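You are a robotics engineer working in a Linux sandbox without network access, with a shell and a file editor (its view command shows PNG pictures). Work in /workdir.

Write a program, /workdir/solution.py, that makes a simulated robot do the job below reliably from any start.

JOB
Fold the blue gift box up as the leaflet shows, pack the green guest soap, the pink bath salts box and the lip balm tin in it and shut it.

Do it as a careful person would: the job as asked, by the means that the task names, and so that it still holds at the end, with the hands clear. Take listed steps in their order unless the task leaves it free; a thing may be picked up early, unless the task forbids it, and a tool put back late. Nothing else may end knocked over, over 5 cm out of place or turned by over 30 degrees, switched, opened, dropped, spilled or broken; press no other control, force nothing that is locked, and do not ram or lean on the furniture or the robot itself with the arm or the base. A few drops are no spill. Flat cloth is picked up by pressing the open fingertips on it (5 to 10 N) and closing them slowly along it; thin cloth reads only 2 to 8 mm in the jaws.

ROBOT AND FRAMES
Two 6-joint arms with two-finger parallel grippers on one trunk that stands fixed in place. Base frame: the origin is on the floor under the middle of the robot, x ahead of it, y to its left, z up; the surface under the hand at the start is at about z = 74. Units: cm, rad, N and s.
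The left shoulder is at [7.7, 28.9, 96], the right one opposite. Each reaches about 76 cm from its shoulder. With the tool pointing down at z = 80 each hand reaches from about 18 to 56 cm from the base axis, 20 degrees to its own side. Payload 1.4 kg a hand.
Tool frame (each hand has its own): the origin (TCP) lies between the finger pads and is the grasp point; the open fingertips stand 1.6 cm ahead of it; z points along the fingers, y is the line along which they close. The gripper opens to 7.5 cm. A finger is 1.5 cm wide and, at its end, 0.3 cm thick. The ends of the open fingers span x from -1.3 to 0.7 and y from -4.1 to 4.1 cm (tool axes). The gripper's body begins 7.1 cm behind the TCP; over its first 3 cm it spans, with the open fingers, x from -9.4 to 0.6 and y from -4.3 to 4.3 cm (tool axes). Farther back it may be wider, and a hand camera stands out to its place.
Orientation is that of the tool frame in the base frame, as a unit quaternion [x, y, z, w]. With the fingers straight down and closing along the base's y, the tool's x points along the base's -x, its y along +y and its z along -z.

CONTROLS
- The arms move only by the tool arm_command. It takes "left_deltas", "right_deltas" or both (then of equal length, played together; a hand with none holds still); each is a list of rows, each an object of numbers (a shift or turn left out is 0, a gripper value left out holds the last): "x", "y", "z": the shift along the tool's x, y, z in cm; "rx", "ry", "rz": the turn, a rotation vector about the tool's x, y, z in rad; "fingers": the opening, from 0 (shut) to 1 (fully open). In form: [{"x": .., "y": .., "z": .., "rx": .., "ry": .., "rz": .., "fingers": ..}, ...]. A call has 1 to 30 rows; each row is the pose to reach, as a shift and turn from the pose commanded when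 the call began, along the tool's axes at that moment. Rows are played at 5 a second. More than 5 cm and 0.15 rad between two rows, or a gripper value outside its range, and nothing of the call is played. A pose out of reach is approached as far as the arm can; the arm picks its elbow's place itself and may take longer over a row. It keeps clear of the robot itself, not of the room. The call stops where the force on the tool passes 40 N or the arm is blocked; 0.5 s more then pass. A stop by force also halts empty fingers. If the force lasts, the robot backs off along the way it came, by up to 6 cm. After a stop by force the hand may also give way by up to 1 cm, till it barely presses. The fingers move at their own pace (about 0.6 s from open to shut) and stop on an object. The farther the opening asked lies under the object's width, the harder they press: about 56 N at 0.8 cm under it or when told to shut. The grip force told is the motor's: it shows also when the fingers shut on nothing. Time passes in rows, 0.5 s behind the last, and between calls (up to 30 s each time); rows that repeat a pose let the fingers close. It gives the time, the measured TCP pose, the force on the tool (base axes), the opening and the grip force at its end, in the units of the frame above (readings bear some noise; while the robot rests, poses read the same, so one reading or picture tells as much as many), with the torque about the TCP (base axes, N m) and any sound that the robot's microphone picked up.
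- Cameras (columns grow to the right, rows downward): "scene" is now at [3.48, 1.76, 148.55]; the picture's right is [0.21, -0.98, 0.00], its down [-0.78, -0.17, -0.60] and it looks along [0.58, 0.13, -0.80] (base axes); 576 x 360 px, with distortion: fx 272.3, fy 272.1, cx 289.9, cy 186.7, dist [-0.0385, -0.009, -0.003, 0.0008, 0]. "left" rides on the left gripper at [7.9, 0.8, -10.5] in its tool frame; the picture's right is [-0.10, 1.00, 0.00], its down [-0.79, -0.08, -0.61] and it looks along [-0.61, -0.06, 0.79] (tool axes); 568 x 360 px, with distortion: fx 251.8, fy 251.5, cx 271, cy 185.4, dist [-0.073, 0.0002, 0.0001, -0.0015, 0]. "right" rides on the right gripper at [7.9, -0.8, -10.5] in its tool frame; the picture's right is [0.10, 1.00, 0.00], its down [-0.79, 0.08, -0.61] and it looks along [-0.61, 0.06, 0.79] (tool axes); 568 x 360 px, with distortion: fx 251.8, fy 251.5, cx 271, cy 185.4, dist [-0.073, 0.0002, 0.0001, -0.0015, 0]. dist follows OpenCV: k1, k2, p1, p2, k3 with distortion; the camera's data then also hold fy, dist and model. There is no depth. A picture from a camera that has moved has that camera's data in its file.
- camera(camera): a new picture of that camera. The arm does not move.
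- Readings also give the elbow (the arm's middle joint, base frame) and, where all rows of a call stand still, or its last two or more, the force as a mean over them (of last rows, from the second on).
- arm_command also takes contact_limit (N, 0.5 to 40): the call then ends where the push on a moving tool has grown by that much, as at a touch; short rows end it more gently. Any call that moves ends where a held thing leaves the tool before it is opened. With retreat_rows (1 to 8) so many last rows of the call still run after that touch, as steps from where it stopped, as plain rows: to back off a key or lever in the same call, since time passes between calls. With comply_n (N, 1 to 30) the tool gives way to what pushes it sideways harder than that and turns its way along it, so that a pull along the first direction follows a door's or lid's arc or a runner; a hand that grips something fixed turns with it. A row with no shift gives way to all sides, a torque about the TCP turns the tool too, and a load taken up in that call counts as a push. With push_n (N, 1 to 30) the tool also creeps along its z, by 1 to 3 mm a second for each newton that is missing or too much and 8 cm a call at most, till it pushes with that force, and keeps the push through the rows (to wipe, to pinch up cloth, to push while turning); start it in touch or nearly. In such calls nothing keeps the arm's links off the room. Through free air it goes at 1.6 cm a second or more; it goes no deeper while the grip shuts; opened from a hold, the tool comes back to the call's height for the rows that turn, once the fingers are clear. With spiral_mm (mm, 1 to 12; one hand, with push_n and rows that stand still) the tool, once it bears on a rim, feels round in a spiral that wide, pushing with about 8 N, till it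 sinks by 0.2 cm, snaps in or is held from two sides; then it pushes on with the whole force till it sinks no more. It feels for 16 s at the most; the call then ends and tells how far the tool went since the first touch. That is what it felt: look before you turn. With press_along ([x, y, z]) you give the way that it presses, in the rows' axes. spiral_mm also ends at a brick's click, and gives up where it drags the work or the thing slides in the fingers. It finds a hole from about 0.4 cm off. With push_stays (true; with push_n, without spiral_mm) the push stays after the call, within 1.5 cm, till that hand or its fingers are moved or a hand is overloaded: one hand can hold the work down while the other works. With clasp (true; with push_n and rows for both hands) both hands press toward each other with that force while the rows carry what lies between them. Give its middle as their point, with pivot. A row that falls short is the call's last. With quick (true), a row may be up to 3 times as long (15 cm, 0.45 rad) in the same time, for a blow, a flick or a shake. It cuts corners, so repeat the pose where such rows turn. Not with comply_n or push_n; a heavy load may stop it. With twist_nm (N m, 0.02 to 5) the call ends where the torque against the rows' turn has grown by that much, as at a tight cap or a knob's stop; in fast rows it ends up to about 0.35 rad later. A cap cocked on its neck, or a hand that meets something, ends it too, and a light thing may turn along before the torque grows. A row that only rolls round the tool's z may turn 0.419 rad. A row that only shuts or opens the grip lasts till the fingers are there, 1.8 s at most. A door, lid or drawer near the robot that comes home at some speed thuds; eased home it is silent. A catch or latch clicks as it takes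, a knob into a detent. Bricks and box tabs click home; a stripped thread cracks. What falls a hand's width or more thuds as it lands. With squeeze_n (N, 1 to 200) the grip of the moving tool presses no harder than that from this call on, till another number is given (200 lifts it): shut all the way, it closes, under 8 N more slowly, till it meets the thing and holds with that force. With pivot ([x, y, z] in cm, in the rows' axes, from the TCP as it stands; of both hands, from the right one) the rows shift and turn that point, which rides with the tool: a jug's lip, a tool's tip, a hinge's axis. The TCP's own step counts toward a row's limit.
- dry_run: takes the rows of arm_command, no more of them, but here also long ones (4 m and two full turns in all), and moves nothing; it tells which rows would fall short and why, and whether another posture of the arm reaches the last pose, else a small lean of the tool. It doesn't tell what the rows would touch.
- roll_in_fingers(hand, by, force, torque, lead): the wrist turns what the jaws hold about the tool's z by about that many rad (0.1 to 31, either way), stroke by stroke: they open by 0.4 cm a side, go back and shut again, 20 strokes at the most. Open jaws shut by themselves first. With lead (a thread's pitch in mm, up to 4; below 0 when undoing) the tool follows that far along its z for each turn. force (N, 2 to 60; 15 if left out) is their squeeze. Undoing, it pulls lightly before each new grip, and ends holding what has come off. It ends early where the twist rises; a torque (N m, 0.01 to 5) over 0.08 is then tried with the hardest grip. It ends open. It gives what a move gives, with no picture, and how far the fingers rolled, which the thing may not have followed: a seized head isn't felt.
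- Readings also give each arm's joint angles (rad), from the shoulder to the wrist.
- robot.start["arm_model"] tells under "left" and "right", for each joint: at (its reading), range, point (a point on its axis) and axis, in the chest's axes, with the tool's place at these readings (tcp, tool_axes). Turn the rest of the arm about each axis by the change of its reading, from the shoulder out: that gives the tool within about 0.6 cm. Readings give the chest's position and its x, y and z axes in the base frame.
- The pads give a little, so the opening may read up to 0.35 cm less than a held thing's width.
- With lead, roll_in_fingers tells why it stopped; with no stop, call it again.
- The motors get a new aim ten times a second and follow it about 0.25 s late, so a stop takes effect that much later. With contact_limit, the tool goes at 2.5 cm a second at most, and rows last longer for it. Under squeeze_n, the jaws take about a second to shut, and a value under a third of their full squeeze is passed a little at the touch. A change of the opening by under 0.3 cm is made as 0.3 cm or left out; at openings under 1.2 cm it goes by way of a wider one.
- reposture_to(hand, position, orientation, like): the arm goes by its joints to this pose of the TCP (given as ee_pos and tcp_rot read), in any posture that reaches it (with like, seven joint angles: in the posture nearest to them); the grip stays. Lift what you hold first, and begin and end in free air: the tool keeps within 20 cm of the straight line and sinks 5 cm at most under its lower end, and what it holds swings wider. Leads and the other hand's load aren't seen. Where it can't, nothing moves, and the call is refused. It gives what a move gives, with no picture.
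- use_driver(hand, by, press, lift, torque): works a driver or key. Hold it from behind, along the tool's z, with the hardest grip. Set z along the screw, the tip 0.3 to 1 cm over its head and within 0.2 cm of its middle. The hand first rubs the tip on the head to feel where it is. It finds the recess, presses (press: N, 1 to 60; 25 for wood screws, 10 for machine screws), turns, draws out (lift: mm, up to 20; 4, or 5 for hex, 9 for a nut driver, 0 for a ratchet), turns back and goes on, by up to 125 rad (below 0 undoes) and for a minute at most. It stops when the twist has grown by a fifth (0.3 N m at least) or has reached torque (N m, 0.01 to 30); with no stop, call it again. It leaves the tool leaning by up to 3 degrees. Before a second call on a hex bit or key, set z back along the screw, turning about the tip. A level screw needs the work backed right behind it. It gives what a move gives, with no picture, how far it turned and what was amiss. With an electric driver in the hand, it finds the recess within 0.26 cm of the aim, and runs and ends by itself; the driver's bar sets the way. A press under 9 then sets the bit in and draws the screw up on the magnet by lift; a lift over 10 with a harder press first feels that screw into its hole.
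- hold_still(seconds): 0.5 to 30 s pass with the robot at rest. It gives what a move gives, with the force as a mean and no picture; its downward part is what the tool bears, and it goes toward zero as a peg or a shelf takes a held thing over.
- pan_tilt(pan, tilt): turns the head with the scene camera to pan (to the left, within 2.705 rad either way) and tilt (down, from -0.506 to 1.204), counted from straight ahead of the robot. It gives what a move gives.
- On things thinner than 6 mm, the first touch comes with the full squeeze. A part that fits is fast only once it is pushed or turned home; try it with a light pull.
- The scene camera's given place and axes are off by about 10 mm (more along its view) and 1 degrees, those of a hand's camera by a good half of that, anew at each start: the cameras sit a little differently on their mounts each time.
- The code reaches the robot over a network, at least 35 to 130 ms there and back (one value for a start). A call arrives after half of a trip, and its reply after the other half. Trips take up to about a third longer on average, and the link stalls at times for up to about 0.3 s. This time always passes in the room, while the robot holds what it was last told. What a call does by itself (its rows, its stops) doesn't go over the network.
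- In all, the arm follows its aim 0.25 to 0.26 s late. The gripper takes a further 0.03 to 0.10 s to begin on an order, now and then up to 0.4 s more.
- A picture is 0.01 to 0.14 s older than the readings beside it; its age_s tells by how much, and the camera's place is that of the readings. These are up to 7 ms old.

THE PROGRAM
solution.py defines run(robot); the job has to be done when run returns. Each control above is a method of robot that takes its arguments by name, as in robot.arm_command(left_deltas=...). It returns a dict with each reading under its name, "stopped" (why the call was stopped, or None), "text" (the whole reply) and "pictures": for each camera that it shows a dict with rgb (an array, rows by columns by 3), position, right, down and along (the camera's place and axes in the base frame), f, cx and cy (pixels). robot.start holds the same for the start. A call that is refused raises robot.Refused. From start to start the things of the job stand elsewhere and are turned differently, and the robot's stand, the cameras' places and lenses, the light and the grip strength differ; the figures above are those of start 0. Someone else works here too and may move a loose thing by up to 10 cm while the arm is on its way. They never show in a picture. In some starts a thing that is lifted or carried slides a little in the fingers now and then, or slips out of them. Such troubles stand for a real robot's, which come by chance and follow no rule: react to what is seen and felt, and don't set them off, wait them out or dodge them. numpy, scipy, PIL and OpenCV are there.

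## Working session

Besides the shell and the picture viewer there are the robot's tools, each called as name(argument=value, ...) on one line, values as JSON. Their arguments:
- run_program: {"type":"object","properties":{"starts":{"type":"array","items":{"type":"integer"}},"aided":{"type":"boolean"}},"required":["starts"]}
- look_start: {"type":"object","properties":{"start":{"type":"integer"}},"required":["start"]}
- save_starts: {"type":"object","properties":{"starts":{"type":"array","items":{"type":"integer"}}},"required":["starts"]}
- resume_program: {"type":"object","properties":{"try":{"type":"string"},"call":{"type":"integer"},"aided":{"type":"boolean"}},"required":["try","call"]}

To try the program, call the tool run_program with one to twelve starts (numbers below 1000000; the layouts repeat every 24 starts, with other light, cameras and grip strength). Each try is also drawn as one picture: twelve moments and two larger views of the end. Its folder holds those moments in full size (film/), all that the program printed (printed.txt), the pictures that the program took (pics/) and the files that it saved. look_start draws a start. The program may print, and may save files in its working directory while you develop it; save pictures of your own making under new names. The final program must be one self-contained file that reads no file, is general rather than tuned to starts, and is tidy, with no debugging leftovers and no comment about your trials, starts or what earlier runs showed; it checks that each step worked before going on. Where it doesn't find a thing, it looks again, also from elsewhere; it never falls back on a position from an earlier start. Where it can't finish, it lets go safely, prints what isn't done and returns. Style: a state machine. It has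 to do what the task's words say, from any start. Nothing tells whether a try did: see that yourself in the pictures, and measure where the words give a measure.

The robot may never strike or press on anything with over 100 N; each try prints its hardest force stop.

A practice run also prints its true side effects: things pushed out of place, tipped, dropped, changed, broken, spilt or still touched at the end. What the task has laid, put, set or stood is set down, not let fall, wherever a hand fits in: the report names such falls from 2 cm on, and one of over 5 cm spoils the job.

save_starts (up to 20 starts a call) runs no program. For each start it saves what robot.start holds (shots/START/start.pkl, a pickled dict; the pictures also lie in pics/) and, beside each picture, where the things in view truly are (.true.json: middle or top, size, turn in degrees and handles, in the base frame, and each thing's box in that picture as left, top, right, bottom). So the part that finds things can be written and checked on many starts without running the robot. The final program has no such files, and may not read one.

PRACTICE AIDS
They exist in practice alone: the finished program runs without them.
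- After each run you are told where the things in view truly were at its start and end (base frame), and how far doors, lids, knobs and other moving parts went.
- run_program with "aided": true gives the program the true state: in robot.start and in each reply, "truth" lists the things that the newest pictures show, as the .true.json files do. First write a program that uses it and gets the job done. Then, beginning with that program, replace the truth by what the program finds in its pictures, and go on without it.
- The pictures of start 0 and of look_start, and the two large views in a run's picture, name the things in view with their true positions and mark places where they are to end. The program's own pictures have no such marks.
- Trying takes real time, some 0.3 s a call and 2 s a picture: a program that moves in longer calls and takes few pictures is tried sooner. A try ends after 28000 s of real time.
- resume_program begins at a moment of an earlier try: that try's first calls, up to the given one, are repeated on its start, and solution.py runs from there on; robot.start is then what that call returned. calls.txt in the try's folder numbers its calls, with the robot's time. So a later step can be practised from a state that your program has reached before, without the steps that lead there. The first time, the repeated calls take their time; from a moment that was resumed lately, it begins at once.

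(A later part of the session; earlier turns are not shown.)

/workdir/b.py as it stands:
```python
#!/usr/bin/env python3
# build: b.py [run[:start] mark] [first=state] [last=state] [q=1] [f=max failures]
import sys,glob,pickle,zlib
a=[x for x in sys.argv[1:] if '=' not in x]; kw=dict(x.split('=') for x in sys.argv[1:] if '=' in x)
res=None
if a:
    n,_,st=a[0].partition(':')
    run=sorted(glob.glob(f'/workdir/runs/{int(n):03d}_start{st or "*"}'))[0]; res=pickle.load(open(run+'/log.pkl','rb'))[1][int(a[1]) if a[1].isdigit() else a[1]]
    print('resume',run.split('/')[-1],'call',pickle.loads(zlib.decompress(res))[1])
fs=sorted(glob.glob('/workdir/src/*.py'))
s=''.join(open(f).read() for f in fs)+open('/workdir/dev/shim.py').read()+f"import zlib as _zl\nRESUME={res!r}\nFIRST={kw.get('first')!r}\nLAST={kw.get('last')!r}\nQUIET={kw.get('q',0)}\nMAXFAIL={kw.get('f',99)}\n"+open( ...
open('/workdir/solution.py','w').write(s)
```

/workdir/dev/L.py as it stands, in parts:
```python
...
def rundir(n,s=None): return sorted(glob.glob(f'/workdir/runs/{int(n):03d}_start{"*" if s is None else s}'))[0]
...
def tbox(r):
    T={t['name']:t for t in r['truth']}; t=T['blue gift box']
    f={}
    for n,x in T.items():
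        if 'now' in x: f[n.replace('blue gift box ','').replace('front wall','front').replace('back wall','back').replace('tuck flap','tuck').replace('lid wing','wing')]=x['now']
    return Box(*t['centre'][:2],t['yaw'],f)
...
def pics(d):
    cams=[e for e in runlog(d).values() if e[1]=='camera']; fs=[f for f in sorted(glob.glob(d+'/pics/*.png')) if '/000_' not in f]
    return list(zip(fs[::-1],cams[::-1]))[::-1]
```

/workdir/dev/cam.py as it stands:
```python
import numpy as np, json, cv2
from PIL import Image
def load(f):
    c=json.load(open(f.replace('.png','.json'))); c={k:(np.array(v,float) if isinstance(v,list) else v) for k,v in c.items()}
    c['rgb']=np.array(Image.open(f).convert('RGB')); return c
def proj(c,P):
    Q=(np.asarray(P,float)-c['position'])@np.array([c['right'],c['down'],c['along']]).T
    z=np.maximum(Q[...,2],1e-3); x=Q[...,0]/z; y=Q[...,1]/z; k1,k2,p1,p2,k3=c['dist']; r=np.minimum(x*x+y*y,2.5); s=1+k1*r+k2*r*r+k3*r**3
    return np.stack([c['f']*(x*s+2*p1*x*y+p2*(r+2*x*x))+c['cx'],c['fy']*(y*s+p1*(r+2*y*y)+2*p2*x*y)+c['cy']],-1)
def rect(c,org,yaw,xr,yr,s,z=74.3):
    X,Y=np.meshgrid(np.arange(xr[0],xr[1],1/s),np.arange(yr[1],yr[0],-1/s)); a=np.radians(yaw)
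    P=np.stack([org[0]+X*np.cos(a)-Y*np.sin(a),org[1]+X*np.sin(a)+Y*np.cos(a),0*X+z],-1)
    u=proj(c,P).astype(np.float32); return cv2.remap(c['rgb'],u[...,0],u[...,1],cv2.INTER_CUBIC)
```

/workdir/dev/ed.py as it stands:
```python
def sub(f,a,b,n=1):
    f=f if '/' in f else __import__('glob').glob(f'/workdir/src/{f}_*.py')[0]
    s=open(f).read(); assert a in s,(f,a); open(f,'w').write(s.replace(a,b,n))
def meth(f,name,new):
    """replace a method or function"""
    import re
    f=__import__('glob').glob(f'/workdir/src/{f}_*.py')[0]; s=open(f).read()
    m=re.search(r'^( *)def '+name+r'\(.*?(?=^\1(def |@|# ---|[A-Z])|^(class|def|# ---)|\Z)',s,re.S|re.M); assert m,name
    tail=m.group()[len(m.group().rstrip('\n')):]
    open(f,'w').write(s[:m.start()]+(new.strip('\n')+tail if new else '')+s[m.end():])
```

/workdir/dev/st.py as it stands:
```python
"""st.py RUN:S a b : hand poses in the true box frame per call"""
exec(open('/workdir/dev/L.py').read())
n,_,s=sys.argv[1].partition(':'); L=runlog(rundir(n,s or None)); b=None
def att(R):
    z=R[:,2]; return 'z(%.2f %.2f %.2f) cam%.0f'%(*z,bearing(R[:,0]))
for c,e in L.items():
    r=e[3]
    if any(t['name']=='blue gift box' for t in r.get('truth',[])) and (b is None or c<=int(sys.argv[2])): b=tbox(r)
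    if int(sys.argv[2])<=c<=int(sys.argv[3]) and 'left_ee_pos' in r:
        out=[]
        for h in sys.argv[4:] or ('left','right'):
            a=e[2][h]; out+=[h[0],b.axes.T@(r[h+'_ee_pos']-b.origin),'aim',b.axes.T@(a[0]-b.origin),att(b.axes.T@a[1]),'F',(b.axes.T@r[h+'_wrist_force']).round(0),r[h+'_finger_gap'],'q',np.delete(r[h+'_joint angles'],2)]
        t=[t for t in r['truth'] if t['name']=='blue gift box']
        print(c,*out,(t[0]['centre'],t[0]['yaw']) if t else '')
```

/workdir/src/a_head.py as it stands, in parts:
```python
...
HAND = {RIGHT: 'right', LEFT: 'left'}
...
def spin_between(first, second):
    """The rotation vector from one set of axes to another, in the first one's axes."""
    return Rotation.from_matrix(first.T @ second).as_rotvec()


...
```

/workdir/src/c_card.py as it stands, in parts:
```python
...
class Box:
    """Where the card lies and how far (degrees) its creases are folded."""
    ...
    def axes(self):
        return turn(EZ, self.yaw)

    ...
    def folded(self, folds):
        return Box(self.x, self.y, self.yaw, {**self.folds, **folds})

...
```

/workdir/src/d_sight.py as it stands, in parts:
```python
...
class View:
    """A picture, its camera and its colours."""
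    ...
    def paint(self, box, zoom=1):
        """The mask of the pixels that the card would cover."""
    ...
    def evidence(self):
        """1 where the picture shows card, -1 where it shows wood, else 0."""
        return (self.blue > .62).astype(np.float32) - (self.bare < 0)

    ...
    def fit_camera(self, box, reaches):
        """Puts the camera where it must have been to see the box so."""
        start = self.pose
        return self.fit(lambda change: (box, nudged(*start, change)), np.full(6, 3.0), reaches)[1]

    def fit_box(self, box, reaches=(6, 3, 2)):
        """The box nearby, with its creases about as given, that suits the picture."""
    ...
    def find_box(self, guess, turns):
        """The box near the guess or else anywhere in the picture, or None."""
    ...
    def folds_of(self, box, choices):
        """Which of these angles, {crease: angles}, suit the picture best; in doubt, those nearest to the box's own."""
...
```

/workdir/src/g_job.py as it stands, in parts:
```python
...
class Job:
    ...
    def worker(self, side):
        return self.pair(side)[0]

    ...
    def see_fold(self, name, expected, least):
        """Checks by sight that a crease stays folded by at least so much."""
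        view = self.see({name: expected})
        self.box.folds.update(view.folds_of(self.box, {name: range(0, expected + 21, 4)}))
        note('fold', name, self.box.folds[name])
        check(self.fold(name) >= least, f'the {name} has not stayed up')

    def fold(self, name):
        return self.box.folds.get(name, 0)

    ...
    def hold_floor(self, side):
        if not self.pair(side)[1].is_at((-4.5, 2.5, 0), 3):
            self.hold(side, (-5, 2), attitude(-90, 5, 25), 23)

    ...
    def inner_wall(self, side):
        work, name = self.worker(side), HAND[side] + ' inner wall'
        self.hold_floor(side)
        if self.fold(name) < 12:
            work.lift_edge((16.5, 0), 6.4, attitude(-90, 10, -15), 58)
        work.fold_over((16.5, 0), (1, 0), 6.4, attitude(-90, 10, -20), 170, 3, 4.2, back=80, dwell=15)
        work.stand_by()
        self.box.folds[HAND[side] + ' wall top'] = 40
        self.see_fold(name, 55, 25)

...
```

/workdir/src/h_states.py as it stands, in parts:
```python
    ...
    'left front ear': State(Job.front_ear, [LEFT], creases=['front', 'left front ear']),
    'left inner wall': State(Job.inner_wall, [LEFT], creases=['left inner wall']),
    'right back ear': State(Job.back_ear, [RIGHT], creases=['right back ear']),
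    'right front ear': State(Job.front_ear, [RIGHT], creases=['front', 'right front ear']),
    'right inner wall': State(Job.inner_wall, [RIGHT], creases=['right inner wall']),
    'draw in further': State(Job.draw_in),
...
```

```bash
cd /workdir && cat dev/L.py dev/shim.py dev/runner.py fin.py; grep -h "fold .*inner wall" runs/097_start*/notes.txt runs/09[0-6]_start*/notes.txt | head -60
```

```text
import glob,pickle,json,sys,time
def note(*a): pass
for _f in sorted(glob.glob('/workdir/src/[a-w]*.py')): exec(compile(open(_f).read(),_f,'exec'))
sys.path.insert(0,'/workdir/dev')
from cam import load
from PIL import Image
np.set_printoptions(precision=2, suppress=True, linewidth=200)
def rundir(n,s=None): return sorted(glob.glob(f'/workdir/runs/{int(n):03d}_start{"*" if s is None else s}'))[0]
def runlog(d): return {e[0]:e for e in pickle.load(open(d+'/log.pkl','rb'))[0]}
def tbox(r):
    T={t['name']:t for t in r['truth']}; t=T['blue gift box']
    f={}
    for n,x in T.items():
        if 'now' in x: f[n.replace('blue gift box ','').replace('front wall','front').replace('back wall','back').replace('tuck flap','tuck').replace('lid wing','wing')]=x['now']
    return Box(*t['centre'][:2],t['yaw'],f)
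def shot(i,cam='scene'):
    f=glob.glob(f'/workdir/shots/{i}/pics/*{cam}.png')[0]; t=json.load(open(f.replace('.png','.true.json'))); return load(f),{'truth':t if isinstance(t,list) else t.get('things',t)}
def pics(d):
    cams=[e for e in runlog(d).values() if e[1]=='camera']; fs=[f for f in sorted(glob.glob(d+'/pics/*.png')) if '/000_' not in f]
    return list(zip(fs[::-1],cams[::-1]))[::-1]
# ---- development only
import pickle as _pk
np.set_printoptions(precision=2, suppress=True, linewidth=200)
_D = dict(calls=0, log=[], arms=None, marks={})
def _short(n):
    n=n.replace('blue gift box ','').replace('right ','R').replace('left ','L')
    for a,b in(('front ear','fe'),('back ear','be'),('outer wall','out'),('wall top','top'),('inner wall','in'),('lid wing','wing'),('front wall','front'),('back wall','back'),('tuck flap','tuck')): n=n.replace(a,b)
    return n
def _angles(r): return {_short(t['name']):t['now'] for t in r.get('truth',[]) if 'now' in t}
def _boxerr(b,r):
    t=[t for t in r.get('truth',[]) if t['name']=='blue gift box']
    if not t: return '(%.1f %.1f %.1f)'%(b.x,b.y,b.yaw)
    return 'err(%.1f %.1f %.1f)'%(b.x-t[0]['centre'][0],b.y-t[0]['centre'][1],wrap(b.yaw-t[0]['yaw']))
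def _fmt(x,r):
    if isinstance(x,dict): return ' '.join(k+':'+str(_fmt(v,r)) for k,v in x.items())
    if isinstance(x,Gift):
        t=[t for t in r.get('truth',[]) if any(k in t['name'] for k in GIFT_WIDTH) and 'goal' not in t['name']]
        if not t: return '(%.1f %.1f %.0f)'%(*x.place,x.heading)
        t=min(t,key=lambda t:np.linalg.norm(x.place-t['centre'][:2])); return 'err(%.1f %.1f %.0f)'%(*(x.place-t['centre'][:2]),(x.heading-t['yaw']+90)%180-90)
    return round(float(x),2) if isinstance(x,(float,np.floating)) else _boxerr(x,r) if isinstance(x,Box) else x
def _gifts(r):
    T=r.get('truth',[]); b=[t for t in T if t['name']=='blue gift box']
    if not b: return ''
    b=b[0]; out=[]
    for t in T:
        n=[k for k in GIFT_WIDTH if k in t['name'] and 'goal' not in t['name']]
        if n:
            p=turn(EZ,-b['yaw'])@(vec(*t['centre'])-vec(*b['centre'][:2],74))
            if abs(p[0])<12: out.append('%s(%.1f %.1f %.1f y%.0f t%.0f)'%(n[0],*p,(t['yaw']-b['yaw'])%180-90,t['tilt']))
    return ' '.join(out)
def note(*a):
    if a[0]=='put': a=(*a,_gifts(_D['last']))
    r=_D.get('last',{}); now=_angles(r); old=_D.setdefault('seen',{})
    ch={k:round(v) for k,v in now.items() if abs(v-old.get(k,0))>2}; old.update({k:now[k] for k in ch})
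    b=[(*t['centre'][:2],t['yaw'],t['tilt']) for t in r.get('truth',[]) if t['name']=='blue gift box']
    mv='' if not b or np.abs(np.subtract(b[0],_D.get('b',(0,0,0,0)))/(1,1,4,4)).max()<.45 else b[0]; _D['b']=mv or _D.get('b',(0,0,0,0))
    _out(_D['calls'],*[_fmt(x,r) for x in a],' '.join(f'{k}={v}' for k,v in ch.items()),mv)
class Spy:
    def __init__(s,r): s._r=r; s.start=r.start; s.Refused=r.Refused; _D['last']=r.start; s._keys=set(r.start)
    def __getattr__(s,n):
        def f(**k):
            r=getattr(s._r,n)(**k); _D['calls']+=1; _D['last']=r
            for key in r:
                if key not in s._keys and 'mean force' not in key and 'joints allow' not in key and key not in('truth','taken','stops so far') and not key.startswith('stopped in'): _loud(_D['calls'],'  !!',key[:40],str(r[key])[:110])
            if r.get('stopped'): _loud(_D['calls'],'  STOP',r['stopped'][:200])
            _D['log'].append((_D['calls'],n,{h:tuple(a) for h,a in _D['arms'].aim.items()} if _D['arms'] else None,{k:v for k,v in r.items() if k not in('pictures','text')}))
            return r
        return f
def _save(): _pk.dump((_D['log'],_D['marks']),open('log.pkl','wb'))
def true_box(r):
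    t=[t for t in r['truth'] if t['name']=='blue gift box'][0]
    return vec(t['centre'][0],t['centre'][1],TABLE),turn(EZ,t['yaw'])
_LINES=[]
def _out(*a):
    _LINES.append(' '.join(map(str,a)))
    if not QUIET: print(*a)
def _loud(*a): _LINES.append(' '.join(map(str,a))); print(*a) if 'heard' not in _LINES[-1] or not QUIET else 0


class _End(Exception): pass
def _wrap(name, step):
    def f(job, *a):
        if name == LAST: raise _End
        state = {k: v for k, v in vars(job).items() if k not in ('robot', 'arms', 'box')}; state['box'] = dict(vars(job.box)); A = job.arms
        if state['room'] is not None: state['room'] = np.clip(state['room'], -2, 3).round(1)
        if state['carried']: state['carried'] = (*state['carried'][:2], tuple(state['carried'][2]))
        key = name; n = 1
        while key in _D['marks']: n += 1; key = f'{name}{n}'
        _D['marks'][key] = _zl.compress(_pk.dumps((name, _D['calls'], ({h: tuple(a) for h, a in A.aim.items()}, dict(A.sent), dict(A.lead), dict(A.zero), {k: v for k, v in A.last.items() if k[:4] in ('left', 'righ')}), state)))
        _out('##', key, 'call', _D['calls'])
        try: return step(job, *a)
        except Failed as e:
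            _LINES.append(f"{_D['calls']} FAILED {key}: {e}"); _D['fails'] = _D.get('fails', 0) + 1
            if _D['fails'] > MAXFAIL: print(key, e); job.view(); note('end'); raise _End
            raise
    return f
for _n, _s in STATES.items(): STATES[_n] = _s._replace(step=_wrap(_n, _s.step))
_run, _work = run, work_through
def work_through(job, name):
    _D['arms'] = job.arms
    if RESUME:
        name, _D['calls'], aims, state = _pk.loads(_zl.decompress(RESUME))
        A = job.arms; A.aim = {h: Aim(*a) for h, a in aims[0].items()}; A.sent, A.lead, A.zero = aims[1:4]; A.last = {**aims[4], **job.robot.start}
        vars(job.box).update(state.pop('box')); vars(job).update(state); name = FIRST or name
        if job.carried and len(job.carried) > 2: job.carried = (*job.carried[:2], Aim(*job.carried[2]))
        elif name != 'put the gift in': job.carried = None
    return _work(job, name)
def run(robot):
    try: _run(Spy(robot))
    except _End: pass
    finally:
        _save(); open('notes.txt', 'w').write('\n'.join(_LINES) + '\n')
#!/usr/bin/env python3
"""Writes the final solution.py: src/ without the note(...) lines."""
import glob,re,ast
s=''.join(open(f).read() for f in sorted(glob.glob('/workdir/src/*.py')))
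s=re.sub(r'^ *note\(.*\n','',s,flags=re.M).rstrip()+'\n'
assert 'note(' not in s; ast.parse(s)
open('/workdir/solution.py','w').write(s); print(len(s.splitlines()),'lines, longest',max(map(len,s.splitlines())))
190 fold left inner wall 60  
258 fold right inner wall 56  
249 fold left inner wall 60  
317 fold right inner wall 56  
174 fold left inner wall 56  
242 fold right inner wall 56  
174 fold left inner wall 60  
245 fold right inner wall 56  
204 fold left inner wall 60  
272 fold right inner wall 56  
174 fold left inner wall 60  
242 fold right inner wall 56  
174 fold left inner wall 60  
242 fold right inner wall 56  
183 fold left inner wall 64  
251 fold right inner wall 56  
199 fold left inner wall 60  
267 fold right inner wall 60  
192 fold left inner wall 60  
260 fold right inner wall 56  
186 fold left inner wall 60  
254 fold right inner wall 56  
174 fold left inner wall 60  
242 fold right inner wall 56  
199 fold left inner wall 60  
273 fold right inner wall 60  
237 fold left inner wall 60  
305 fold right inner wall 60  
191 fold left inner wall 60  
259 fold right inner wall 52  
174 fold left inner wall 60  
242 fold right inner wall 52  
```

```bash
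cd /workdir && cat > /tmp/t1.py <<'E'
exec(open('/workdir/dev/L.py').read())
base={'left back ear':83,'front':83,'left front ear':83,'right back ear':92,'right front ear':83}
for f,pose,cal in (('runs/098_start172/pics/295_scene.png',(38.1,19.2,-92),'runs/098_start172/pics/312_scene.png'),('runs/098_start172/pics/336_scene.png',(38.1,19.2,-92),'runs/098_start172/pics/312_scene.png'),
               ('runs/098_start180/pics/299_scene.png',(38.4,18.8,-93),'runs/098_start180/pics/316_scene.png'),('runs/098_start180/pics/340_scene.png',(38.4,18.8,-93),'runs/098_start180/pics/316_scene.png')):
    true=Box(*pose,{**base,'left wall top':94,'right wall top':94})
    v=View(load(cal)); v.fit_camera(true,(12,6,3,2)); place,axes=v.given
    corr=np.r_[axes.T@(v.pose[0]-place),np.degrees(spin_between(axes,v.pose[1]))]
    v=View(load(f),corr)
    b=v.find_box(Box(*pose,{**base,'left wall top':40,'left inner wall':58,'right wall top':40,'right inner wall':55}),range(-30,31,6))
    print(f[-22:],'old',{k:round(x) for k,x in b.folds.items() if 'wall' in k},v.folds_of(b,{'right inner wall':range(0,76,4)}))
    b=v.find_box(Box(*pose,{**base,'left wall top':96,'right wall top':96}),range(-30,31,6))
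    print('   new',{k:round(x) for k,x in b.folds.items() if 'wall' in k},v.folds_of(b,{'right wall top':range(0,117,4)}))
    ev=v.evidence()
    print([int(ev[v.paint(b.folded({'right wall top':a}))>0].sum()-ev[v.paint(b)>0].sum()) for a in range(0,130,8)])
E
python3 /tmp/t1.py
```

```text
172/pics/295_scene.png old {'left wall top': 40, 'left inner wall': 58, 'right wall top': 51, 'right inner wall': 55} {'right inner wall': 48}
   new {'left wall top': 95, 'right wall top': 94} {'right wall top': 96}
[-1001, -1002, -985, -946, -895, -801, -696, -571, -441, -294, -131, -3, 2, -19, -35, -40, -34]
172/pics/336_scene.png old {'left wall top': 40, 'left inner wall': 58, 'right wall top': 48, 'right inner wall': 55} {'right inner wall': 48}
   new {'left wall top': 95, 'right wall top': 95} {'right wall top': 92}
[-1003, -996, -983, -943, -890, -800, -696, -575, -438, -291, -129, -5, -1, -22, -35, -39, -33]
180/pics/299_scene.png old {'left wall top': 40, 'left inner wall': 58, 'right wall top': 47, 'right inner wall': 55} {'right inner wall': 52}
   new {'left wall top': 96, 'right wall top': 96} {'right wall top': 96}
[-955, -957, -938, -900, -842, -761, -656, -539, -412, -253, -107, -7, 0, -17, -32, -40, -36]
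180/pics/340_scene.png old {'left wall top': 40, 'left inner wall': 58, 'right wall top': 48, 'right inner wall': 55} {'right inner wall': 52}
   new {'left wall top': 96, 'right wall top': 95} {'right wall top': 96}
[-962, -962, -944, -899, -846, -762, -659, -542, -413, -263, -108, -8, 0, -16, -32, -39, -34]
```

```bash
cd /workdir && cp solution.py old/solution_098.py && cp -r src old/src_098 && ./b.py q=1 "last=draw in further" f=0
```

```text
(no output)
```

run_program(starts=[172,180], aided=true)

```text
start 172: the program ran to its end; ended at 490 s after 260 calls; force stops 0; side effects: gift box is still touched; picture: runs/099_start172/film.png
truly, at the start (base frame, cm): blue gift box middle [44.3, 17.7, 74.1], turned -63.0 degrees; green guest soap middle [41.9, -27.6, 75.4], turned 178.0 degrees; blue gift box inside top [44.7, 17.8, 74.3], turned -63.0 degrees; pink bath salts box middle [42.1, -19.8, 75.4], turned 178.0 degrees; lip balm tin middle [42.3, -12.0, 75.3], turned 178.0 degrees; blue gift box front wall middle [36.3, 13.6, 74.1], turned to 0.0 degrees (shut 90.0, open 0.0); blue gift box right front ear middle [41.8, 2.8, 74.1], turned to -0.0 degrees (shut 90.0, open 0.0); blue gift box left front ear middle [30.9, 24.5, 74.1], turned to -0.0 degrees (shut 90.0, open 0.0); wooden gift tray middle [42.1, -19.8, 74.5], turned 178.0 degrees; blue gift box right outer wall middle [50.2, 6.0, 74.1], turned to -0.0 degrees (shut 90.0, open 0.0); blue gift box right wall top middle [51.7, 2.9, 74.1], turned to 0.0 degrees (shut 90.0, open 0.0); blue gift box left outer wall middle [38.5, 29.3, 74.1], turned to -0.0 degrees (shut 90.0, open 0.0); blue gift box right inner wall middle [53.2, -0.1, 74.1], turned to 0.0 degrees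 (shut 90.0, open 0.0); blue gift box left wall top middle [37.0, 32.4, 74.1], turned to 0.0 degrees (shut 90.0, open 0.0); blue gift box back wall middle [52.4, 21.7, 74.1], turned to -0.0 degrees (shut 90.0, open 0.0); blue gift box right back ear middle [57.7, 10.8, 74.1], turned to 0.0 degrees (shut 90.0, open 0.0)
truly, at the end (base frame, cm): blue gift box middle [37.8, 19.1, 74.1], turned -93.0 degrees; green guest soap middle [41.9, -27.6, 75.4], turned 178.0 degrees; blue gift box inside top [38.2, 19.1, 74.3], turned -93.0 degrees; pink bath salts box middle [42.1, -19.8, 75.4], turned 178.0 degrees; lip balm tin middle [42.3, -12.0, 75.3], turned 178.0 degrees; blue gift box left front ear middle [34.6, 29.1, 77.4], turned to 83.4 degrees (shut 90.0, open 0.0); blue gift box left outer wall middle [38.4, 32.1, 74.2], turned to 0.4 degrees (shut 90.0, open 0.0); blue gift box left back ear middle [47.2, 28.6, 76.7], turned to 80.9 degrees (shut 90.0, open 0.0); blue gift box back wall middle [46.9, 18.7, 74.1], turned to 0.0 degrees (shut 90.0, open 0.0); blue gift box left inner wall middle [38.5, 34.8, 77.9], turned to 3.4 degrees (shut 90.0, open 0.0); blue gift box front wall middle [31.6, 19.4, 77.3], turned to 83.6 degrees (shut 90.0, open 0.0); blue gift box left wall top middle [38.6, 35.2, 74.5], turned to 94.2 degrees (shut 90.0, open 0.0); blue gift box right inner wall middle [37.1, 3.5, 77.9], turned to 4.1 degrees (shut 90.0, open 0.0); blue gift box right wall top middle [37.1, 3.0, 74.5], turned to 94.3 degrees (shut 90.0, open 0.0); blue gift box right back ear middle [46.3, 9.5, 76.8], turned to 94.8 degrees (shut 90.0, open 0.0); blue gift box right front ear middle [33.7, 9.5, 77.4], turned to 83.6 degrees (shut 90.0, open 0.0)
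truly, parts that move: blue gift box front wall turns from 90 (shut) to 0 (open) degrees: 0 at the start, 0 to 143.4 on the way, 83.6 at the end; blue gift box right front ear turns from 90 (shut) to 0 (open) degrees: -0 at the start, -19.7 to 140.7 on the way, 83.6 at the end; blue gift box left front ear turns from 90 (shut) to 0 (open) degrees: -0 at the start, -19.7 to 140.7 on the way, 83.4 at the end; blue gift box right outer wall turns from 90 (shut) to 0 (open) degrees: -0 at the start, -0.1 to 8.9 on the way, 0.2 at the end; blue gift box right wall top turns from 90 (shut) to 0 (open) degrees: 0 at the start, 0 to 156.9 on the way, 94.3 at the end; blue gift box left outer wall turns from 90 (shut) to 0 (open) degrees: -0 at the start, -0 to 7.4 on the way, 0.4 at the end; blue gift box right inner wall turns from 90 (shut) to 0 (open) degrees: 0 at the start, -0.1 to 16.4 on the way, 4.1 at the end; blue gift box left wall top turns from 90 (shut) to 0 (open) degrees: 0 at the start, 0 to 157.3 on the way, 94.2 at the end
right inner wall the right inner wall has not stayed up

start 180: the program ran to its end; ended at 477 s after 252 calls; force stops 0; side effects: gift box is still touched; picture: runs/099_start180/film.png
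truly, at the start (base frame, cm): blue gift box middle [40.3, 20.7, 74.2], turned -130.0 degrees; green guest soap middle [33.3, -19.7, 75.4], turned 122.0 degrees; blue gift box inside top [40.6, 20.5, 74.3], turned -130.0 degrees; pink bath salts box middle [40.0, -15.6, 75.4], turned 122.0 degrees; lip balm tin middle [46.6, -11.5, 75.3], turned 122.0 degrees; blue gift box right outer wall middle [31.9, 10.8, 74.2], turned to -0.0 degrees (shut 90.0, open 0.0); blue gift box front wall middle [33.4, 26.5, 74.2], turned to -0.0 degrees (shut 90.0, open 0.0); blue gift box right front ear middle [25.7, 17.2, 74.2], turned to -0.0 degrees (shut 90.0, open 0.0); blue gift box right wall top middle [29.7, 8.1, 74.2], turned to 0.0 degrees (shut 90.0, open 0.0); blue gift box back wall middle [47.2, 14.9, 74.2], turned to -0.0 degrees (shut 90.0, open 0.0); blue gift box right back ear middle [39.3, 5.7, 74.2], turned to -0.0 degrees (shut 90.0, open 0.0); blue gift box right inner wall middle [27.5, 5.5, 74.2], turned to 0.0 degrees (shut 90.0, open 0.0); blue gift box left outer wall middle [48.7, 30.7, 74.2], turned to -0.0 degrees (shut 90.0, open 0.0); blue gift box left front ear middle [41.3, 35.7, 74.2], turned to -0.0 degrees (shut 90.0, open 0.0); blue gift box left back ear middle [54.9, 24.3, 74.2], turned to -0.0 degrees (shut 90.0, open 0.0); blue gift box lid middle [54.0, 9.2, 74.2], turned to 0.0 degrees (shut 90.0, open 0.0)
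truly, at the end (base frame, cm): blue gift box middle [38.4, 18.8, 74.1], turned -94.0 degrees; green guest soap middle [33.3, -19.7, 75.4], turned 122.0 degrees; blue gift box inside top [38.8, 18.8, 74.3], turned -94.0 degrees; pink bath salts box middle [40.0, -15.6, 75.4], turned 122.0 degrees; lip balm tin middle [46.6, -11.5, 75.3], turned 122.0 degrees; blue gift box left front ear middle [35.6, 28.9, 77.3], turned to 82.5 degrees (shut 90.0, open 0.0); blue gift box left outer wall middle [39.4, 31.8, 74.2], turned to 0.3 degrees (shut 90.0, open 0.0); blue gift box left back ear middle [48.0, 27.8, 76.8], turned to 85.1 degrees (shut 90.0, open 0.0); blue gift box back wall middle [47.4, 18.1, 74.1], turned to 0.0 degrees (shut 90.0, open 0.0); blue gift box front wall middle [32.3, 19.3, 77.3], turned to 86.0 degrees (shut 90.0, open 0.0); blue gift box left inner wall middle [39.6, 34.5, 77.9], turned to 2.7 degrees (shut 90.0, open 0.0); blue gift box left wall top middle [39.6, 34.9, 74.5], turned to 94.0 degrees (shut 90.0, open 0.0); blue gift box right inner wall middle [36.9, -1.0, 74.2], turned to 0.0 degrees (shut 90.0, open 0.0); blue gift box right wall top middle [37.2, 2.4, 74.2], turned to 0.2 degrees (shut 90.0, open 0.0); blue gift box right back ear middle [46.6, 9.0, 76.8], turned to 97.4 degrees (shut 90.0, open 0.0); blue gift box right front ear middle [34.2, 9.3, 77.3], turned to 83.2 degrees (shut 90.0, open 0.0)
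truly, parts that move: blue gift box right outer wall turns from 90 (shut) to 0 (open) degrees: -0 at the start, -0.1 to 2.5 on the way, 0 at the end; blue gift box front wall turns from 90 (shut) to 0 (open) degrees: -0 at the start, -0 to 143.8 on the way, 86 at the end; blue gift box right front ear turns from 90 (shut) to 0 (open) degrees: -0 at the start, -20.6 to 140.2 on the way, 83.2 at the end; blue gift box right wall top turns from 90 (shut) to 0 (open) degrees: 0 at the start, -0.7 to 0.5 on the way, 0.2 at the end; blue gift box back wall turns from 90 (shut) to 0 (open) degrees: -0 at the start, -0.1 to 0.6 on the way, 0 at the end; blue gift box right back ear turns from 90 (shut) to 0 (open) degrees: -0 at the start, -0.1 to 163.2 on the way, 97.4 at the end; blue gift box right inner wall turns from 90 (shut) to 0 (open) degrees: 0 at the start, -0.7 to 0.1 on the way, 0 at the end; blue gift box left outer wall turns from 90 (shut) to 0 (open) degrees: -0 at the start, -0.1 to 9.2 on the way, 0.3 at the end
127   STOP stopped in row 9 (right hand): the arm was blocked (hand on something outside); the commanded pose is now the measured one
stopped in row 9 (right hand): the arm was blocked (hand on something outside); the commanded pose is now the measured one
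129   STOP stopped in row 9 (right hand): the arm was blocked (hand on something outside); the commanded pose is now the measured one
stopped in row 9 (right hand): the arm was blocked (hand on something outside); the commanded pose is now the measured one
right inner wall the right inner wall has not stayed up
```

```bash
cd /workdir && for s in 172 180; do echo == $s; grep -n -A200 "## left inner wall" runs/099_start$s/notes.txt | cut -c1-170; done
```

```text
== 172
60:## left inner wall call 167
61-172 edge 0 -0.35 [-0.25 -0.3 ] -0.58  
62-173 carried 0.17 60.67 -0.54 Lin=16 Ltop=44 
63-178 swept 24.2 23.72 0.19 [-2.3 -0.1 -0.3] Lin=7 Ltop=28 
64-179 swept 48.5 49.96 0.28 [-3.6  0.2  0.7] Lin=12 Ltop=41 Lout=4 
65-180 swept 72.8 76.52 0.14 [-2.9  0.1  1.3] Ltop=63 
66-181 swept 97.1 100.14 0.07 [-3.7  0.2  1. ] Ltop=80 Lout=7 
67-182 swept 121.4 122.72 0.07 [-2.5  1.6  0.5] Ltop=106 
68-183 swept 145.7 146.8 -0.24 [-1.6 -1.8  2.2] Lout=1 Ltop=131 
69-184 swept 170.0 170.95 -0.13 [-0.6  0.5  2.9] Ltop=156 Lfe=102 
70-190 seen 248 0.0 err(0.6 0.0 -0.0) Lin=4 Ltop=94 Lfe=84 
71-190 fold left inner wall 60  
72-## right back ear call 190
73-199 holding left [-5.24  1.67 -0.32] Lbe=85 
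74-200 seen 238 0.0 err(0.6 0.0 0.1)  
75-205 edge 0 -0.31 [-0.35 -0.15] -0.2  
76-206 carried 0.07 48.25 0.0 Rbe=50 
77-211 swept 24.56 22.37 0.18 [ 1.6 -0.9  0.1] Rbe=38 
78-212 swept 49.39 56.62 0.01 [ 1.  -0.6 -0.6] Rbe=65 
79-213 swept 74.22 80.17 0.23 [ 1.7 -1.4 -0.4] Rbe=84 
80-214 swept 99.06 104.76 0.36 [ 1.3 -1.2  0.8] Rbe=106 
81-215 swept 123.89 127.29 0.29 [ 1.8 -0.8 -0.3] Rbe=128 
82-216 swept 140.44 144.1 0.1 [ 3.3  -1.91  1.1 ] Rbe=144 
83-217 swept 157.0 160.19 -0.15 [ 1.  -1.9  1.8] Rbe=159 
84-223 seen 230 0.01 err(0.6 0.1 0.1) Rbe=95 
85-223 fold right back ear 92  
86-## right front ear call 223
87-226 ear pinched 0.21 Rfe=34 Lbe=82 front=83 (38.0, 19.0, -92.0, 0)
88-228 ear held 0.21 Rfe=141 
89-235 seen 242 0.0 err(0.6 0.1 0.1) front=86 Rfe=84 
90-235 fold right front ear 84  
91-## right inner wall call 235
92-241 edge 1 -0.36 [-0.33 -0.2 ] -1.05  
93-242 carried 0.14 59.83 -0.9 Rin=16 Rtop=43 
94-247 swept 24.2 20.86 0.4 [ 2.62 -1.16  0.2 ] Rin=7 Rtop=26 
95-248 swept 48.5 52.66 0.33 [ 2.71 -0.86  1.1 ] Rin=15 Rtop=44 
96-249 swept 72.8 81.89 0.51 [ 2.23 -1.96  0.9 ] Rin=13 Rtop=60 Rout=7 
97-250 swept 97.1 101.41 0.21 [ 3.74 -2.34  1.3 ] Rtop=78 
98-251 swept 121.4 125.03 -0.06 [ 1.8  -0.27  0.8 ] Rtop=108 Rout=4 
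99-252 swept 145.7 148.41 -0.3 [ 3.63 -1.94  0.4 ] Rout=0 Rtop=132 
100-253 swept 170.0 170.98 -0.1 [ 2.22 -1.37  3.6 ] Rtop=157 Rfe=103 
101-259 seen 206 0.01 err(0.7 0.3 0.4) front=84 Rin=4 Rtop=94 Rfe=84 
102-259 fold right inner wall 16  
103-259 FAILED right inner wall: the right inner wall has not stayed up
104-260 end  
== 180
60:## left inner wall call 160
61-165 edge 0 -0.12 [-0.16 -0.04] -0.45 Lfe=83 
62-166 carried 0.15 62.01 -0.37 Lin=15 Ltop=47 
63-171 swept 24.2 22.27 0.31 [-1.62  0.54 -0.1 ] Lin=5 Ltop=27 
64-172 swept 48.5 49.45 0.19 [-2.89 -0.3   0.6 ] Lin=12 Ltop=43 Lout=2 
65-173 swept 72.8 78.63 0.13 [-2.33  0.82 -0.3 ] Ltop=61 Lout=6 
66-174 swept 97.1 100.45 0.09 [-1.42  0.45  1.  ] Ltop=82 Lout=9 
67-175 swept 121.4 120.98 -0.14 [-1.91  0.33  0.5 ] Ltop=108 Lout=7 
68-176 swept 145.7 144.43 -0.42 [-1.42  0.55  1.2 ] Ltop=133 Lout=2 
69-177 swept 170.0 168.3 -0.37 [-1.62  0.64  4.3 ] Lout=0 Ltop=157 Lfe=103 
70-183 seen 237 0.0 err(-0.1 0.2 1.1) front=84 Lin=3 Ltop=94 
71-183 fold left inner wall 60  
72-## right back ear call 183
73-192 holding left [-5.03  1.67 -0.13] Lfe=83 Lbe=88 
74-193 seen 235 0.01 err(-0.2 0.3 1.3)  
75-198 edge 0 -0.2 [-0.23 -0.04] -0.16  
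76-199 carried 0.06 49.4 0.05 Rbe=51 
77-204 swept 24.56 21.91 0.3 [ 2.01 -0.24 -0.1 ] Rbe=38 
78-205 swept 49.39 58.19 0.17 [-0.3  -0.11 -1.1 ] Rbe=67 
79-206 swept 74.22 81.44 0.17 [ 1.53 -1.05 -0.7 ] Rbe=87 
80-207 swept 99.06 105.79 0.3 [ 2.74 -1.42  1.2 ] Rbe=110 
81-208 swept 123.89 129.59 0.25 [ 1.44 -1.26  1.3 ] Rbe=132 
82-209 swept 140.44 143.57 0.16 [-1.27  2.16  1.8 ] Rbe=146 
83-210 swept 157.0 161.54 -0.2 [ 1.03 -1.07  0.6 ] Rbe=163 
84-216 seen 227 0.01 err(-0.2 0.3 1.3) Rbe=98 
85-216 fold right back ear 88  
86-## right front ear call 216
87-219 ear pinched 0.21 Rfe=35 Lbe=85 
88-221 ear held 0.21 Rfe=140 
89-228 seen 242 0.01 err(-0.2 0.3 1.6) front=86 Rfe=83 
90-228 fold right front ear 84  
91-## right inner wall call 228
92-233 edge 0 -0.25 [-0.14 -0.07] -0.65  
93-234 carried -0.84 82.32 -0.59  
94-239 swept 24.2 32.06 -0.4 [ 0.48  0.42 -0.2 ]  
95-240 swept 48.5 64.71 0.35 [ 0.55 -1.28  0.9 ]  
96-241 swept 72.8 90.36 0.88 [ 1.   -0.06 -0.1 ]  
97-242 swept 97.1 110.79 0.84 [ 0.75 -1.17 -0.1 ]  
98-243 swept 121.4 130.48 0.29 [ 1.7  -2.23  0.6 ]  
99-244 swept 145.7 155.48 -0.53 [-0.76  1.37  0.7 ]  
100-245 swept 170.0 179.51 -0.73 [ 0.55 -1.18  0.5 ]  
101-251 seen 176 0.01 err(-0.1 0.4 0.7)  
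102-251 fold right inner wall 0  
103-251 FAILED right inner wall: the right inner wall has not stayed up
104-252 end  
```

```bash
cd /workdir && cat > /tmp/t2.py <<'E'
exec(open('/workdir/dev/L.py').read())
import zlib
for s in (172,):
    d=rundir(99,s); marks=pickle.load(open(d+'/log.pkl','rb'))[1]
    st=pickle.loads(zlib.decompress(marks['right inner wall']))[3]
    b=Box(**st['box']); print(b.x,b.y,b.yaw,{k:round(x) for k,x in b.folds.items()})
    f,e=[p for p in pics(d) if p[1][0]==259][0]
    v=View(load(f),st['correction']['scene'])
    g=b.folded({'right wall top':40,'right inner wall':55})
    for reaches in ((6,),(6,3),(6,3,2)):
        r,h=v.fit_box(g,reaches); print(reaches,h,np.round([r.x,r.y,r.yaw],2),{k:round(x) for k,x in r.folds.items()})
    print(v.folds_of(r,{'right inner wall':range(0,76,4)}))
    g=b.folded({'right wall top':96,'left wall top':96}); del g.folds['left inner wall']
    for reaches in ((6,),(6,3),(6,3,2)):
        r,h=v.fit_box(g,reaches); print(reaches,h,np.round([r.x,r.y,r.yaw],2),{k:round(x) for k,x in r.folds.items()})
    print(v.folds_of(r,{'right wall top':range(0,117,4)}))
E
python3 /tmp/t2.py
```

```text
38.63495008438712 19.0016233257995 -90.90514772316442 {'left back ear': 94, 'front': 92, 'left front ear': 84, 'left wall top': 45, 'left inner wall': 60, 'right back ear': 92, 'right front ear': 84}
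(6,) 214 [ 38.52  19.67 -93.12] {'left back ear': 94, 'front': 92, 'left front ear': 84, 'left wall top': 46, 'left inner wall': 60, 'right back ear': 92, 'right front ear': 84, 'right wall top': 42, 'right inner wall': 55}
(6, 3) 209 [ 38.53  19.68 -93.19] {'left back ear': 94, 'front': 92, 'left front ear': 84, 'left wall top': 45, 'left inner wall': 60, 'right back ear': 92, 'right front ear': 84, 'right wall top': 50, 'right inner wall': 55}
(6, 3, 2) 206 [ 38.49  19.4  -92.6 ] {'left back ear': 94, 'front': 92, 'left front ear': 84, 'left wall top': 45, 'left inner wall': 60, 'right back ear': 92, 'right front ear': 84, 'right wall top': 80, 'right inner wall': 55}
{'right inner wall': 16}
(6,) 198 [ 38.49  19.33 -92.44] {'left back ear': 94, 'front': 92, 'left front ear': 84, 'left wall top': 96, 'right back ear': 92, 'right front ear': 84, 'right wall top': 96}
(6, 3) 194 [ 38.49  19.35 -92.49] {'left back ear': 94, 'front': 92, 'left front ear': 84, 'left wall top': 96, 'right back ear': 92, 'right front ear': 84, 'right wall top': 96}
(6, 3, 2) 195 [ 38.49  19.35 -92.49] {'left back ear': 94, 'front': 92, 'left front ear': 84, 'left wall top': 96, 'right back ear': 92, 'right front ear': 84, 'right wall top': 96}
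{'right wall top': 92}
```

```bash
cd /workdir && python3 - <<'E'
exec(open('/workdir/dev/ed.py').read())
sub('g',"""        work, name = self.worker(side), HAND[side] + ' inner wall'
        self.hold_floor(side)""","""        \"\"\"Stands the inner wall up; of its two creases, that of the wall's top takes the fold.\"\"\"
        work, name = self.worker(side), HAND[side] + ' wall top'
        self.hold_floor(side)""")
sub('g',"""        self.box.folds[HAND[side] + ' wall top'] = 40
        self.see_fold(name, 55, 25)""","""        self.see_fold(name, 96, 64)""")
sub('h',"creases=['left inner wall']","creases=['left wall top']")
sub('h',"creases=['right inner wall']","creases=['right wall top']")
E
cat > /tmp/t3.py <<'E'
exec(open('/workdir/dev/L.py').read())
import zlib,re
for d in sorted(glob.glob('/workdir/runs/09[79]_start*')):
    marks=pickle.load(open(d+'/log.pkl','rb'))[1]; P={p[1][0]:p for p in pics(d)}
    out=[]
    for m in re.finditer(r'(\d+) fold (left|right) inner wall',open(d+'/notes.txt').read()):
        c,h=int(m[1]),m[2]
        st=pickle.loads(zlib.decompress(marks[h+' inner wall']))[3]
        b=Box(**st['box']); b.folds.pop('left inner wall',0)
        if h=='right': b.folds['left wall top']=96
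        f,e=P[c]; v=View(load(f),st['correction']['scene'])
        r=v.find_box(b.folded({h+' wall top':96}),range(-30,31,6)); t=tbox(e[3])
        out.append((h,v.folds_of(r,{h+' wall top':range(0,117,4)})[h+' wall top'],t.folds.get(h+' wall top'),np.round([r.x-t.x,r.y-t.y,r.yaw-t.yaw],1)))
    print(d[-12:],out)
E
python3 /tmp/t3.py
```

```text
097_start124 [('left', 100, 94.3, array([0.7, 0. , 0.6])), ('right', 92, 94.2, array([0.7, 0.2, 0.2]))]
097_start125 [('left', 104, 93.9, array([-0.2, -0.1,  0. ])), ('right', 92, 94.1, array([-0.2,  0.1,  0.3]))]
097_start126 [('left', 100, 94.3, array([ 0.8, -0.1,  0.4])), ('right', 96, 94.3, array([0.8, 0.2, 0. ]))]
097_start129 [('left', 100, 94.4, array([0.9, 0.3, 0.3])), ('right', 96, 94.1, array([ 0.9,  0.8, -0.6]))]
097_start130 [('left', 104, 94.1, array([-0.5,  0.4,  0.4])), ('right', 96, 94.1, array([-0.4,  0.9, -0.2]))]
097_start131 [('left', 100, 94.3, array([1.2, 0.5, 0.8])), ('right', 96, 94.1, array([1.2, 0.8, 0.7]))]
097_start133 [('left', 104, 94.3, array([0.3, 0.2, 1.5])), ('right', 96, 94.4, array([ 0.4,  0.7, -0.1]))]
097_start134 [('left', 100, 94.4, array([ 1. , -0.4,  0.2])), ('right', 96, 94.5, array([ 0.9,  0.1, -0.7]))]
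097_start136 [('left', 100, 94.3, array([-1.5,  0.6,  1.6])), ('right', 92, 94.7, array([-1.5,  0.8,  2.3]))]
097_start138 [('left', 100, 94.2, array([-0.2,  0.2, -0.2])), ('right', 96, 94.1, array([-0.2,  0.4, -0.3]))]
097_start139 [('left', 100, 94.1, array([-0.2, -0.3, -1.2])), ('right', 92, 94.3, array([-0.1, -0. , -1.5]))]
097_start141 [('left', 100, 94.3, array([-0. ,  0.4,  0.5])), ('right', 96, 94.2, array([-0. ,  0.8,  0.9]))]
099_start172 [('left', 100, 94.5, array([ 0.6,  0. , -0. ])), ('right', 92, 94.3, array([0.7, 0.2, 0.5]))]
099_start180 [('left', 100, 94.3, array([-0.1,  0.2,  1.1])), ('right', 4, 0.2, array([-0.1,  0.4,  0.7]))]
```

```bash
cd /workdir && sed -n '/def send/,$p' src/b_arm.py; grep -h -B6 -A3 "STOP" runs/099_start180/notes.txt | cut -c1-160 | head -30; python3 dev/st.py 99:180 122 131 right
```

```text
    def send(self, hand, aim):
        """Takes the aim as the next one and gives the pose to command: each joint a little ahead, against its friction,
        but within its range, and no farther from the last pose than a row can go."""
        before, q = joints_for(hand, *self.aim[hand][:2]), joints_for(hand, *aim[:2])
        self.lead[hand] = np.clip(self.lead[hand] + 1.5 * (q - before), -JOINT_DRAG, JOINT_DRAG)
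        q = np.clip(q + self.lead[hand] - self.zero[hand], JOINT_LOW + .02, JOINT_HIGH - .02)
        last, pose = Aim(*self.sent[hand], aim.gap), Aim(*arm_shape(hand, q)[:2], aim.gap)
        self.aim[hand], self.sent[hand] = aim, between(last, pose, 1 / max(1, rows_between(last, pose, 4.7, .135)))[:2]
        return self.sent[hand]

    @staticmethod
    def row(start, pose, gap):
        values = (*start[1].T @ (pose[0] - start[0]), *spin_between(start[1], pose[1]), np.clip(gap / FULL_GAP, 0, 1))
        return dict(zip(('x', 'y', 'z', 'rx', 'ry', 'rz', 'fingers'), map(float, values)))


## front crease call 100
108 holding right [-2.66 -8.74 -0.13]  
109 seen 315 0.0 err(-0.1 0.3 1.2)  
112 pinched 0.21 Lbe=90 
113 tipped front=44 Rout=2 (36.8, 19.2, -92.0, 44)
## front wall call 121
127   STOP stopped in row 9 (right hand): the arm was blocked (hand on something outside); the commanded pose is now the measured one
129   STOP stopped in row 9 (right hand): the arm was blocked (hand on something outside); the commanded pose is now the measured one
131 holding right [-4.66  2.72 -0.27] Rout=0 front=19 (38.4, 18.9, -91.0, 0)
132 seen 321 0.0 err(-0.1 0.3 0.6)  
133 seen 320 0.0 err(-0.1 0.3 0.5)  
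122 r [ 4.55  3.36 12.47] aim [ 4.61  3.01 12.31] z(-0.57 -0.01 -0.82) cam-89 F [-2.  2.  0.] 0.0 q [0.72 1.03 0.88 0.79 1.15 0.89] ([38.5, 19.2, 74.2], -92.0)
123 r [ 4.41  3.11 12.64] aim [ 4.61  3.01 12.31] z(-0.57 -0.01 -0.82) cam-89 F [-3.  4. -0.] 0.0 q [0.73 1.03 0.89 0.79 1.15 0.89] ([38.5, 19.2, 74.2], -92.0)
124 r [4.28 3.33 3.17] aim [4.61 3.01 2.81] z(-0.57 -0.01 -0.82) cam-89 F [ 3. -3.  0.] 0.0 q [0.72 1.17 1.   0.54 1.15 0.89] ([38.5, 19.2, 74.2], -92.0)
125 r [4.29 3.35 2.06] aim [4.61 3.01 1.61] z(-0.57 -0.01 -0.82) cam-89 F [0. 0. 1.] 0.0 q [0.72 1.19 1.   0.51 1.15 0.89] ([38.5, 19.2, 74.2], -92.0)
126 r [4.56 3.25 1.72] aim [ 8.7   0.83 -3.72] z(-0.41 -0.06 -0.91) cam-89 F [-2.  2.  8.] 0.0 q [0.72 1.17 1.05 0.47 1.16 0.88] ([38.5, 19.1, 74.1], -92.0)
127 r [3.85 3.14 2.34] aim [12.79 -1.35 -9.05] z(-0.24 -0.10 -0.97) cam-90 F [-1.  2. -0.] 0.0 q [0.73 1.19 1.01 0.49 1.13 0.89] ([38.5, 19.2, 74.1], -92.0)
128 r [4.72 3.22 1.64] aim [ 8.29  1.05 -3.18] z(-0.43 -0.05 -0.90) cam-89 F [-3.  1. 10.] 0.0 q [0.72 1.18 1.04 0.49 1.17 0.88] ([38.4, 19.0, 74.1], -92.0)
129 r [4.05 3.17 2.27] aim [11.97 -0.92 -7.98] z(-0.27 -0.09 -0.96) cam-90 F [-1.  1.  0.] 0.0 q [0.73 1.17 1.04 0.47 1.14 0.89] ([38.4, 19.0, 74.1], -92.0)
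130 r [4.73 3.26 1.79] aim [ 7.47  1.48 -2.12] z(-0.46 -0.04 -0.89) cam-89 F [-4.  1.  5.] 0.0 q [0.73 1.17 1.05 0.48 1.17 0.88] ([38.4, 19.0, 74.1], -91.0)
131 r [4.92 3.1  1.47] aim [10.34 -0.04 -5.85] z(-0.34 -0.07 -0.94) cam-90 F [-2. -2. 14.] 0.0 q [0.73 1.17 1.06 0.48 1.18 0.88] ([38.4, 18.9, 74.1], -91.0)
```

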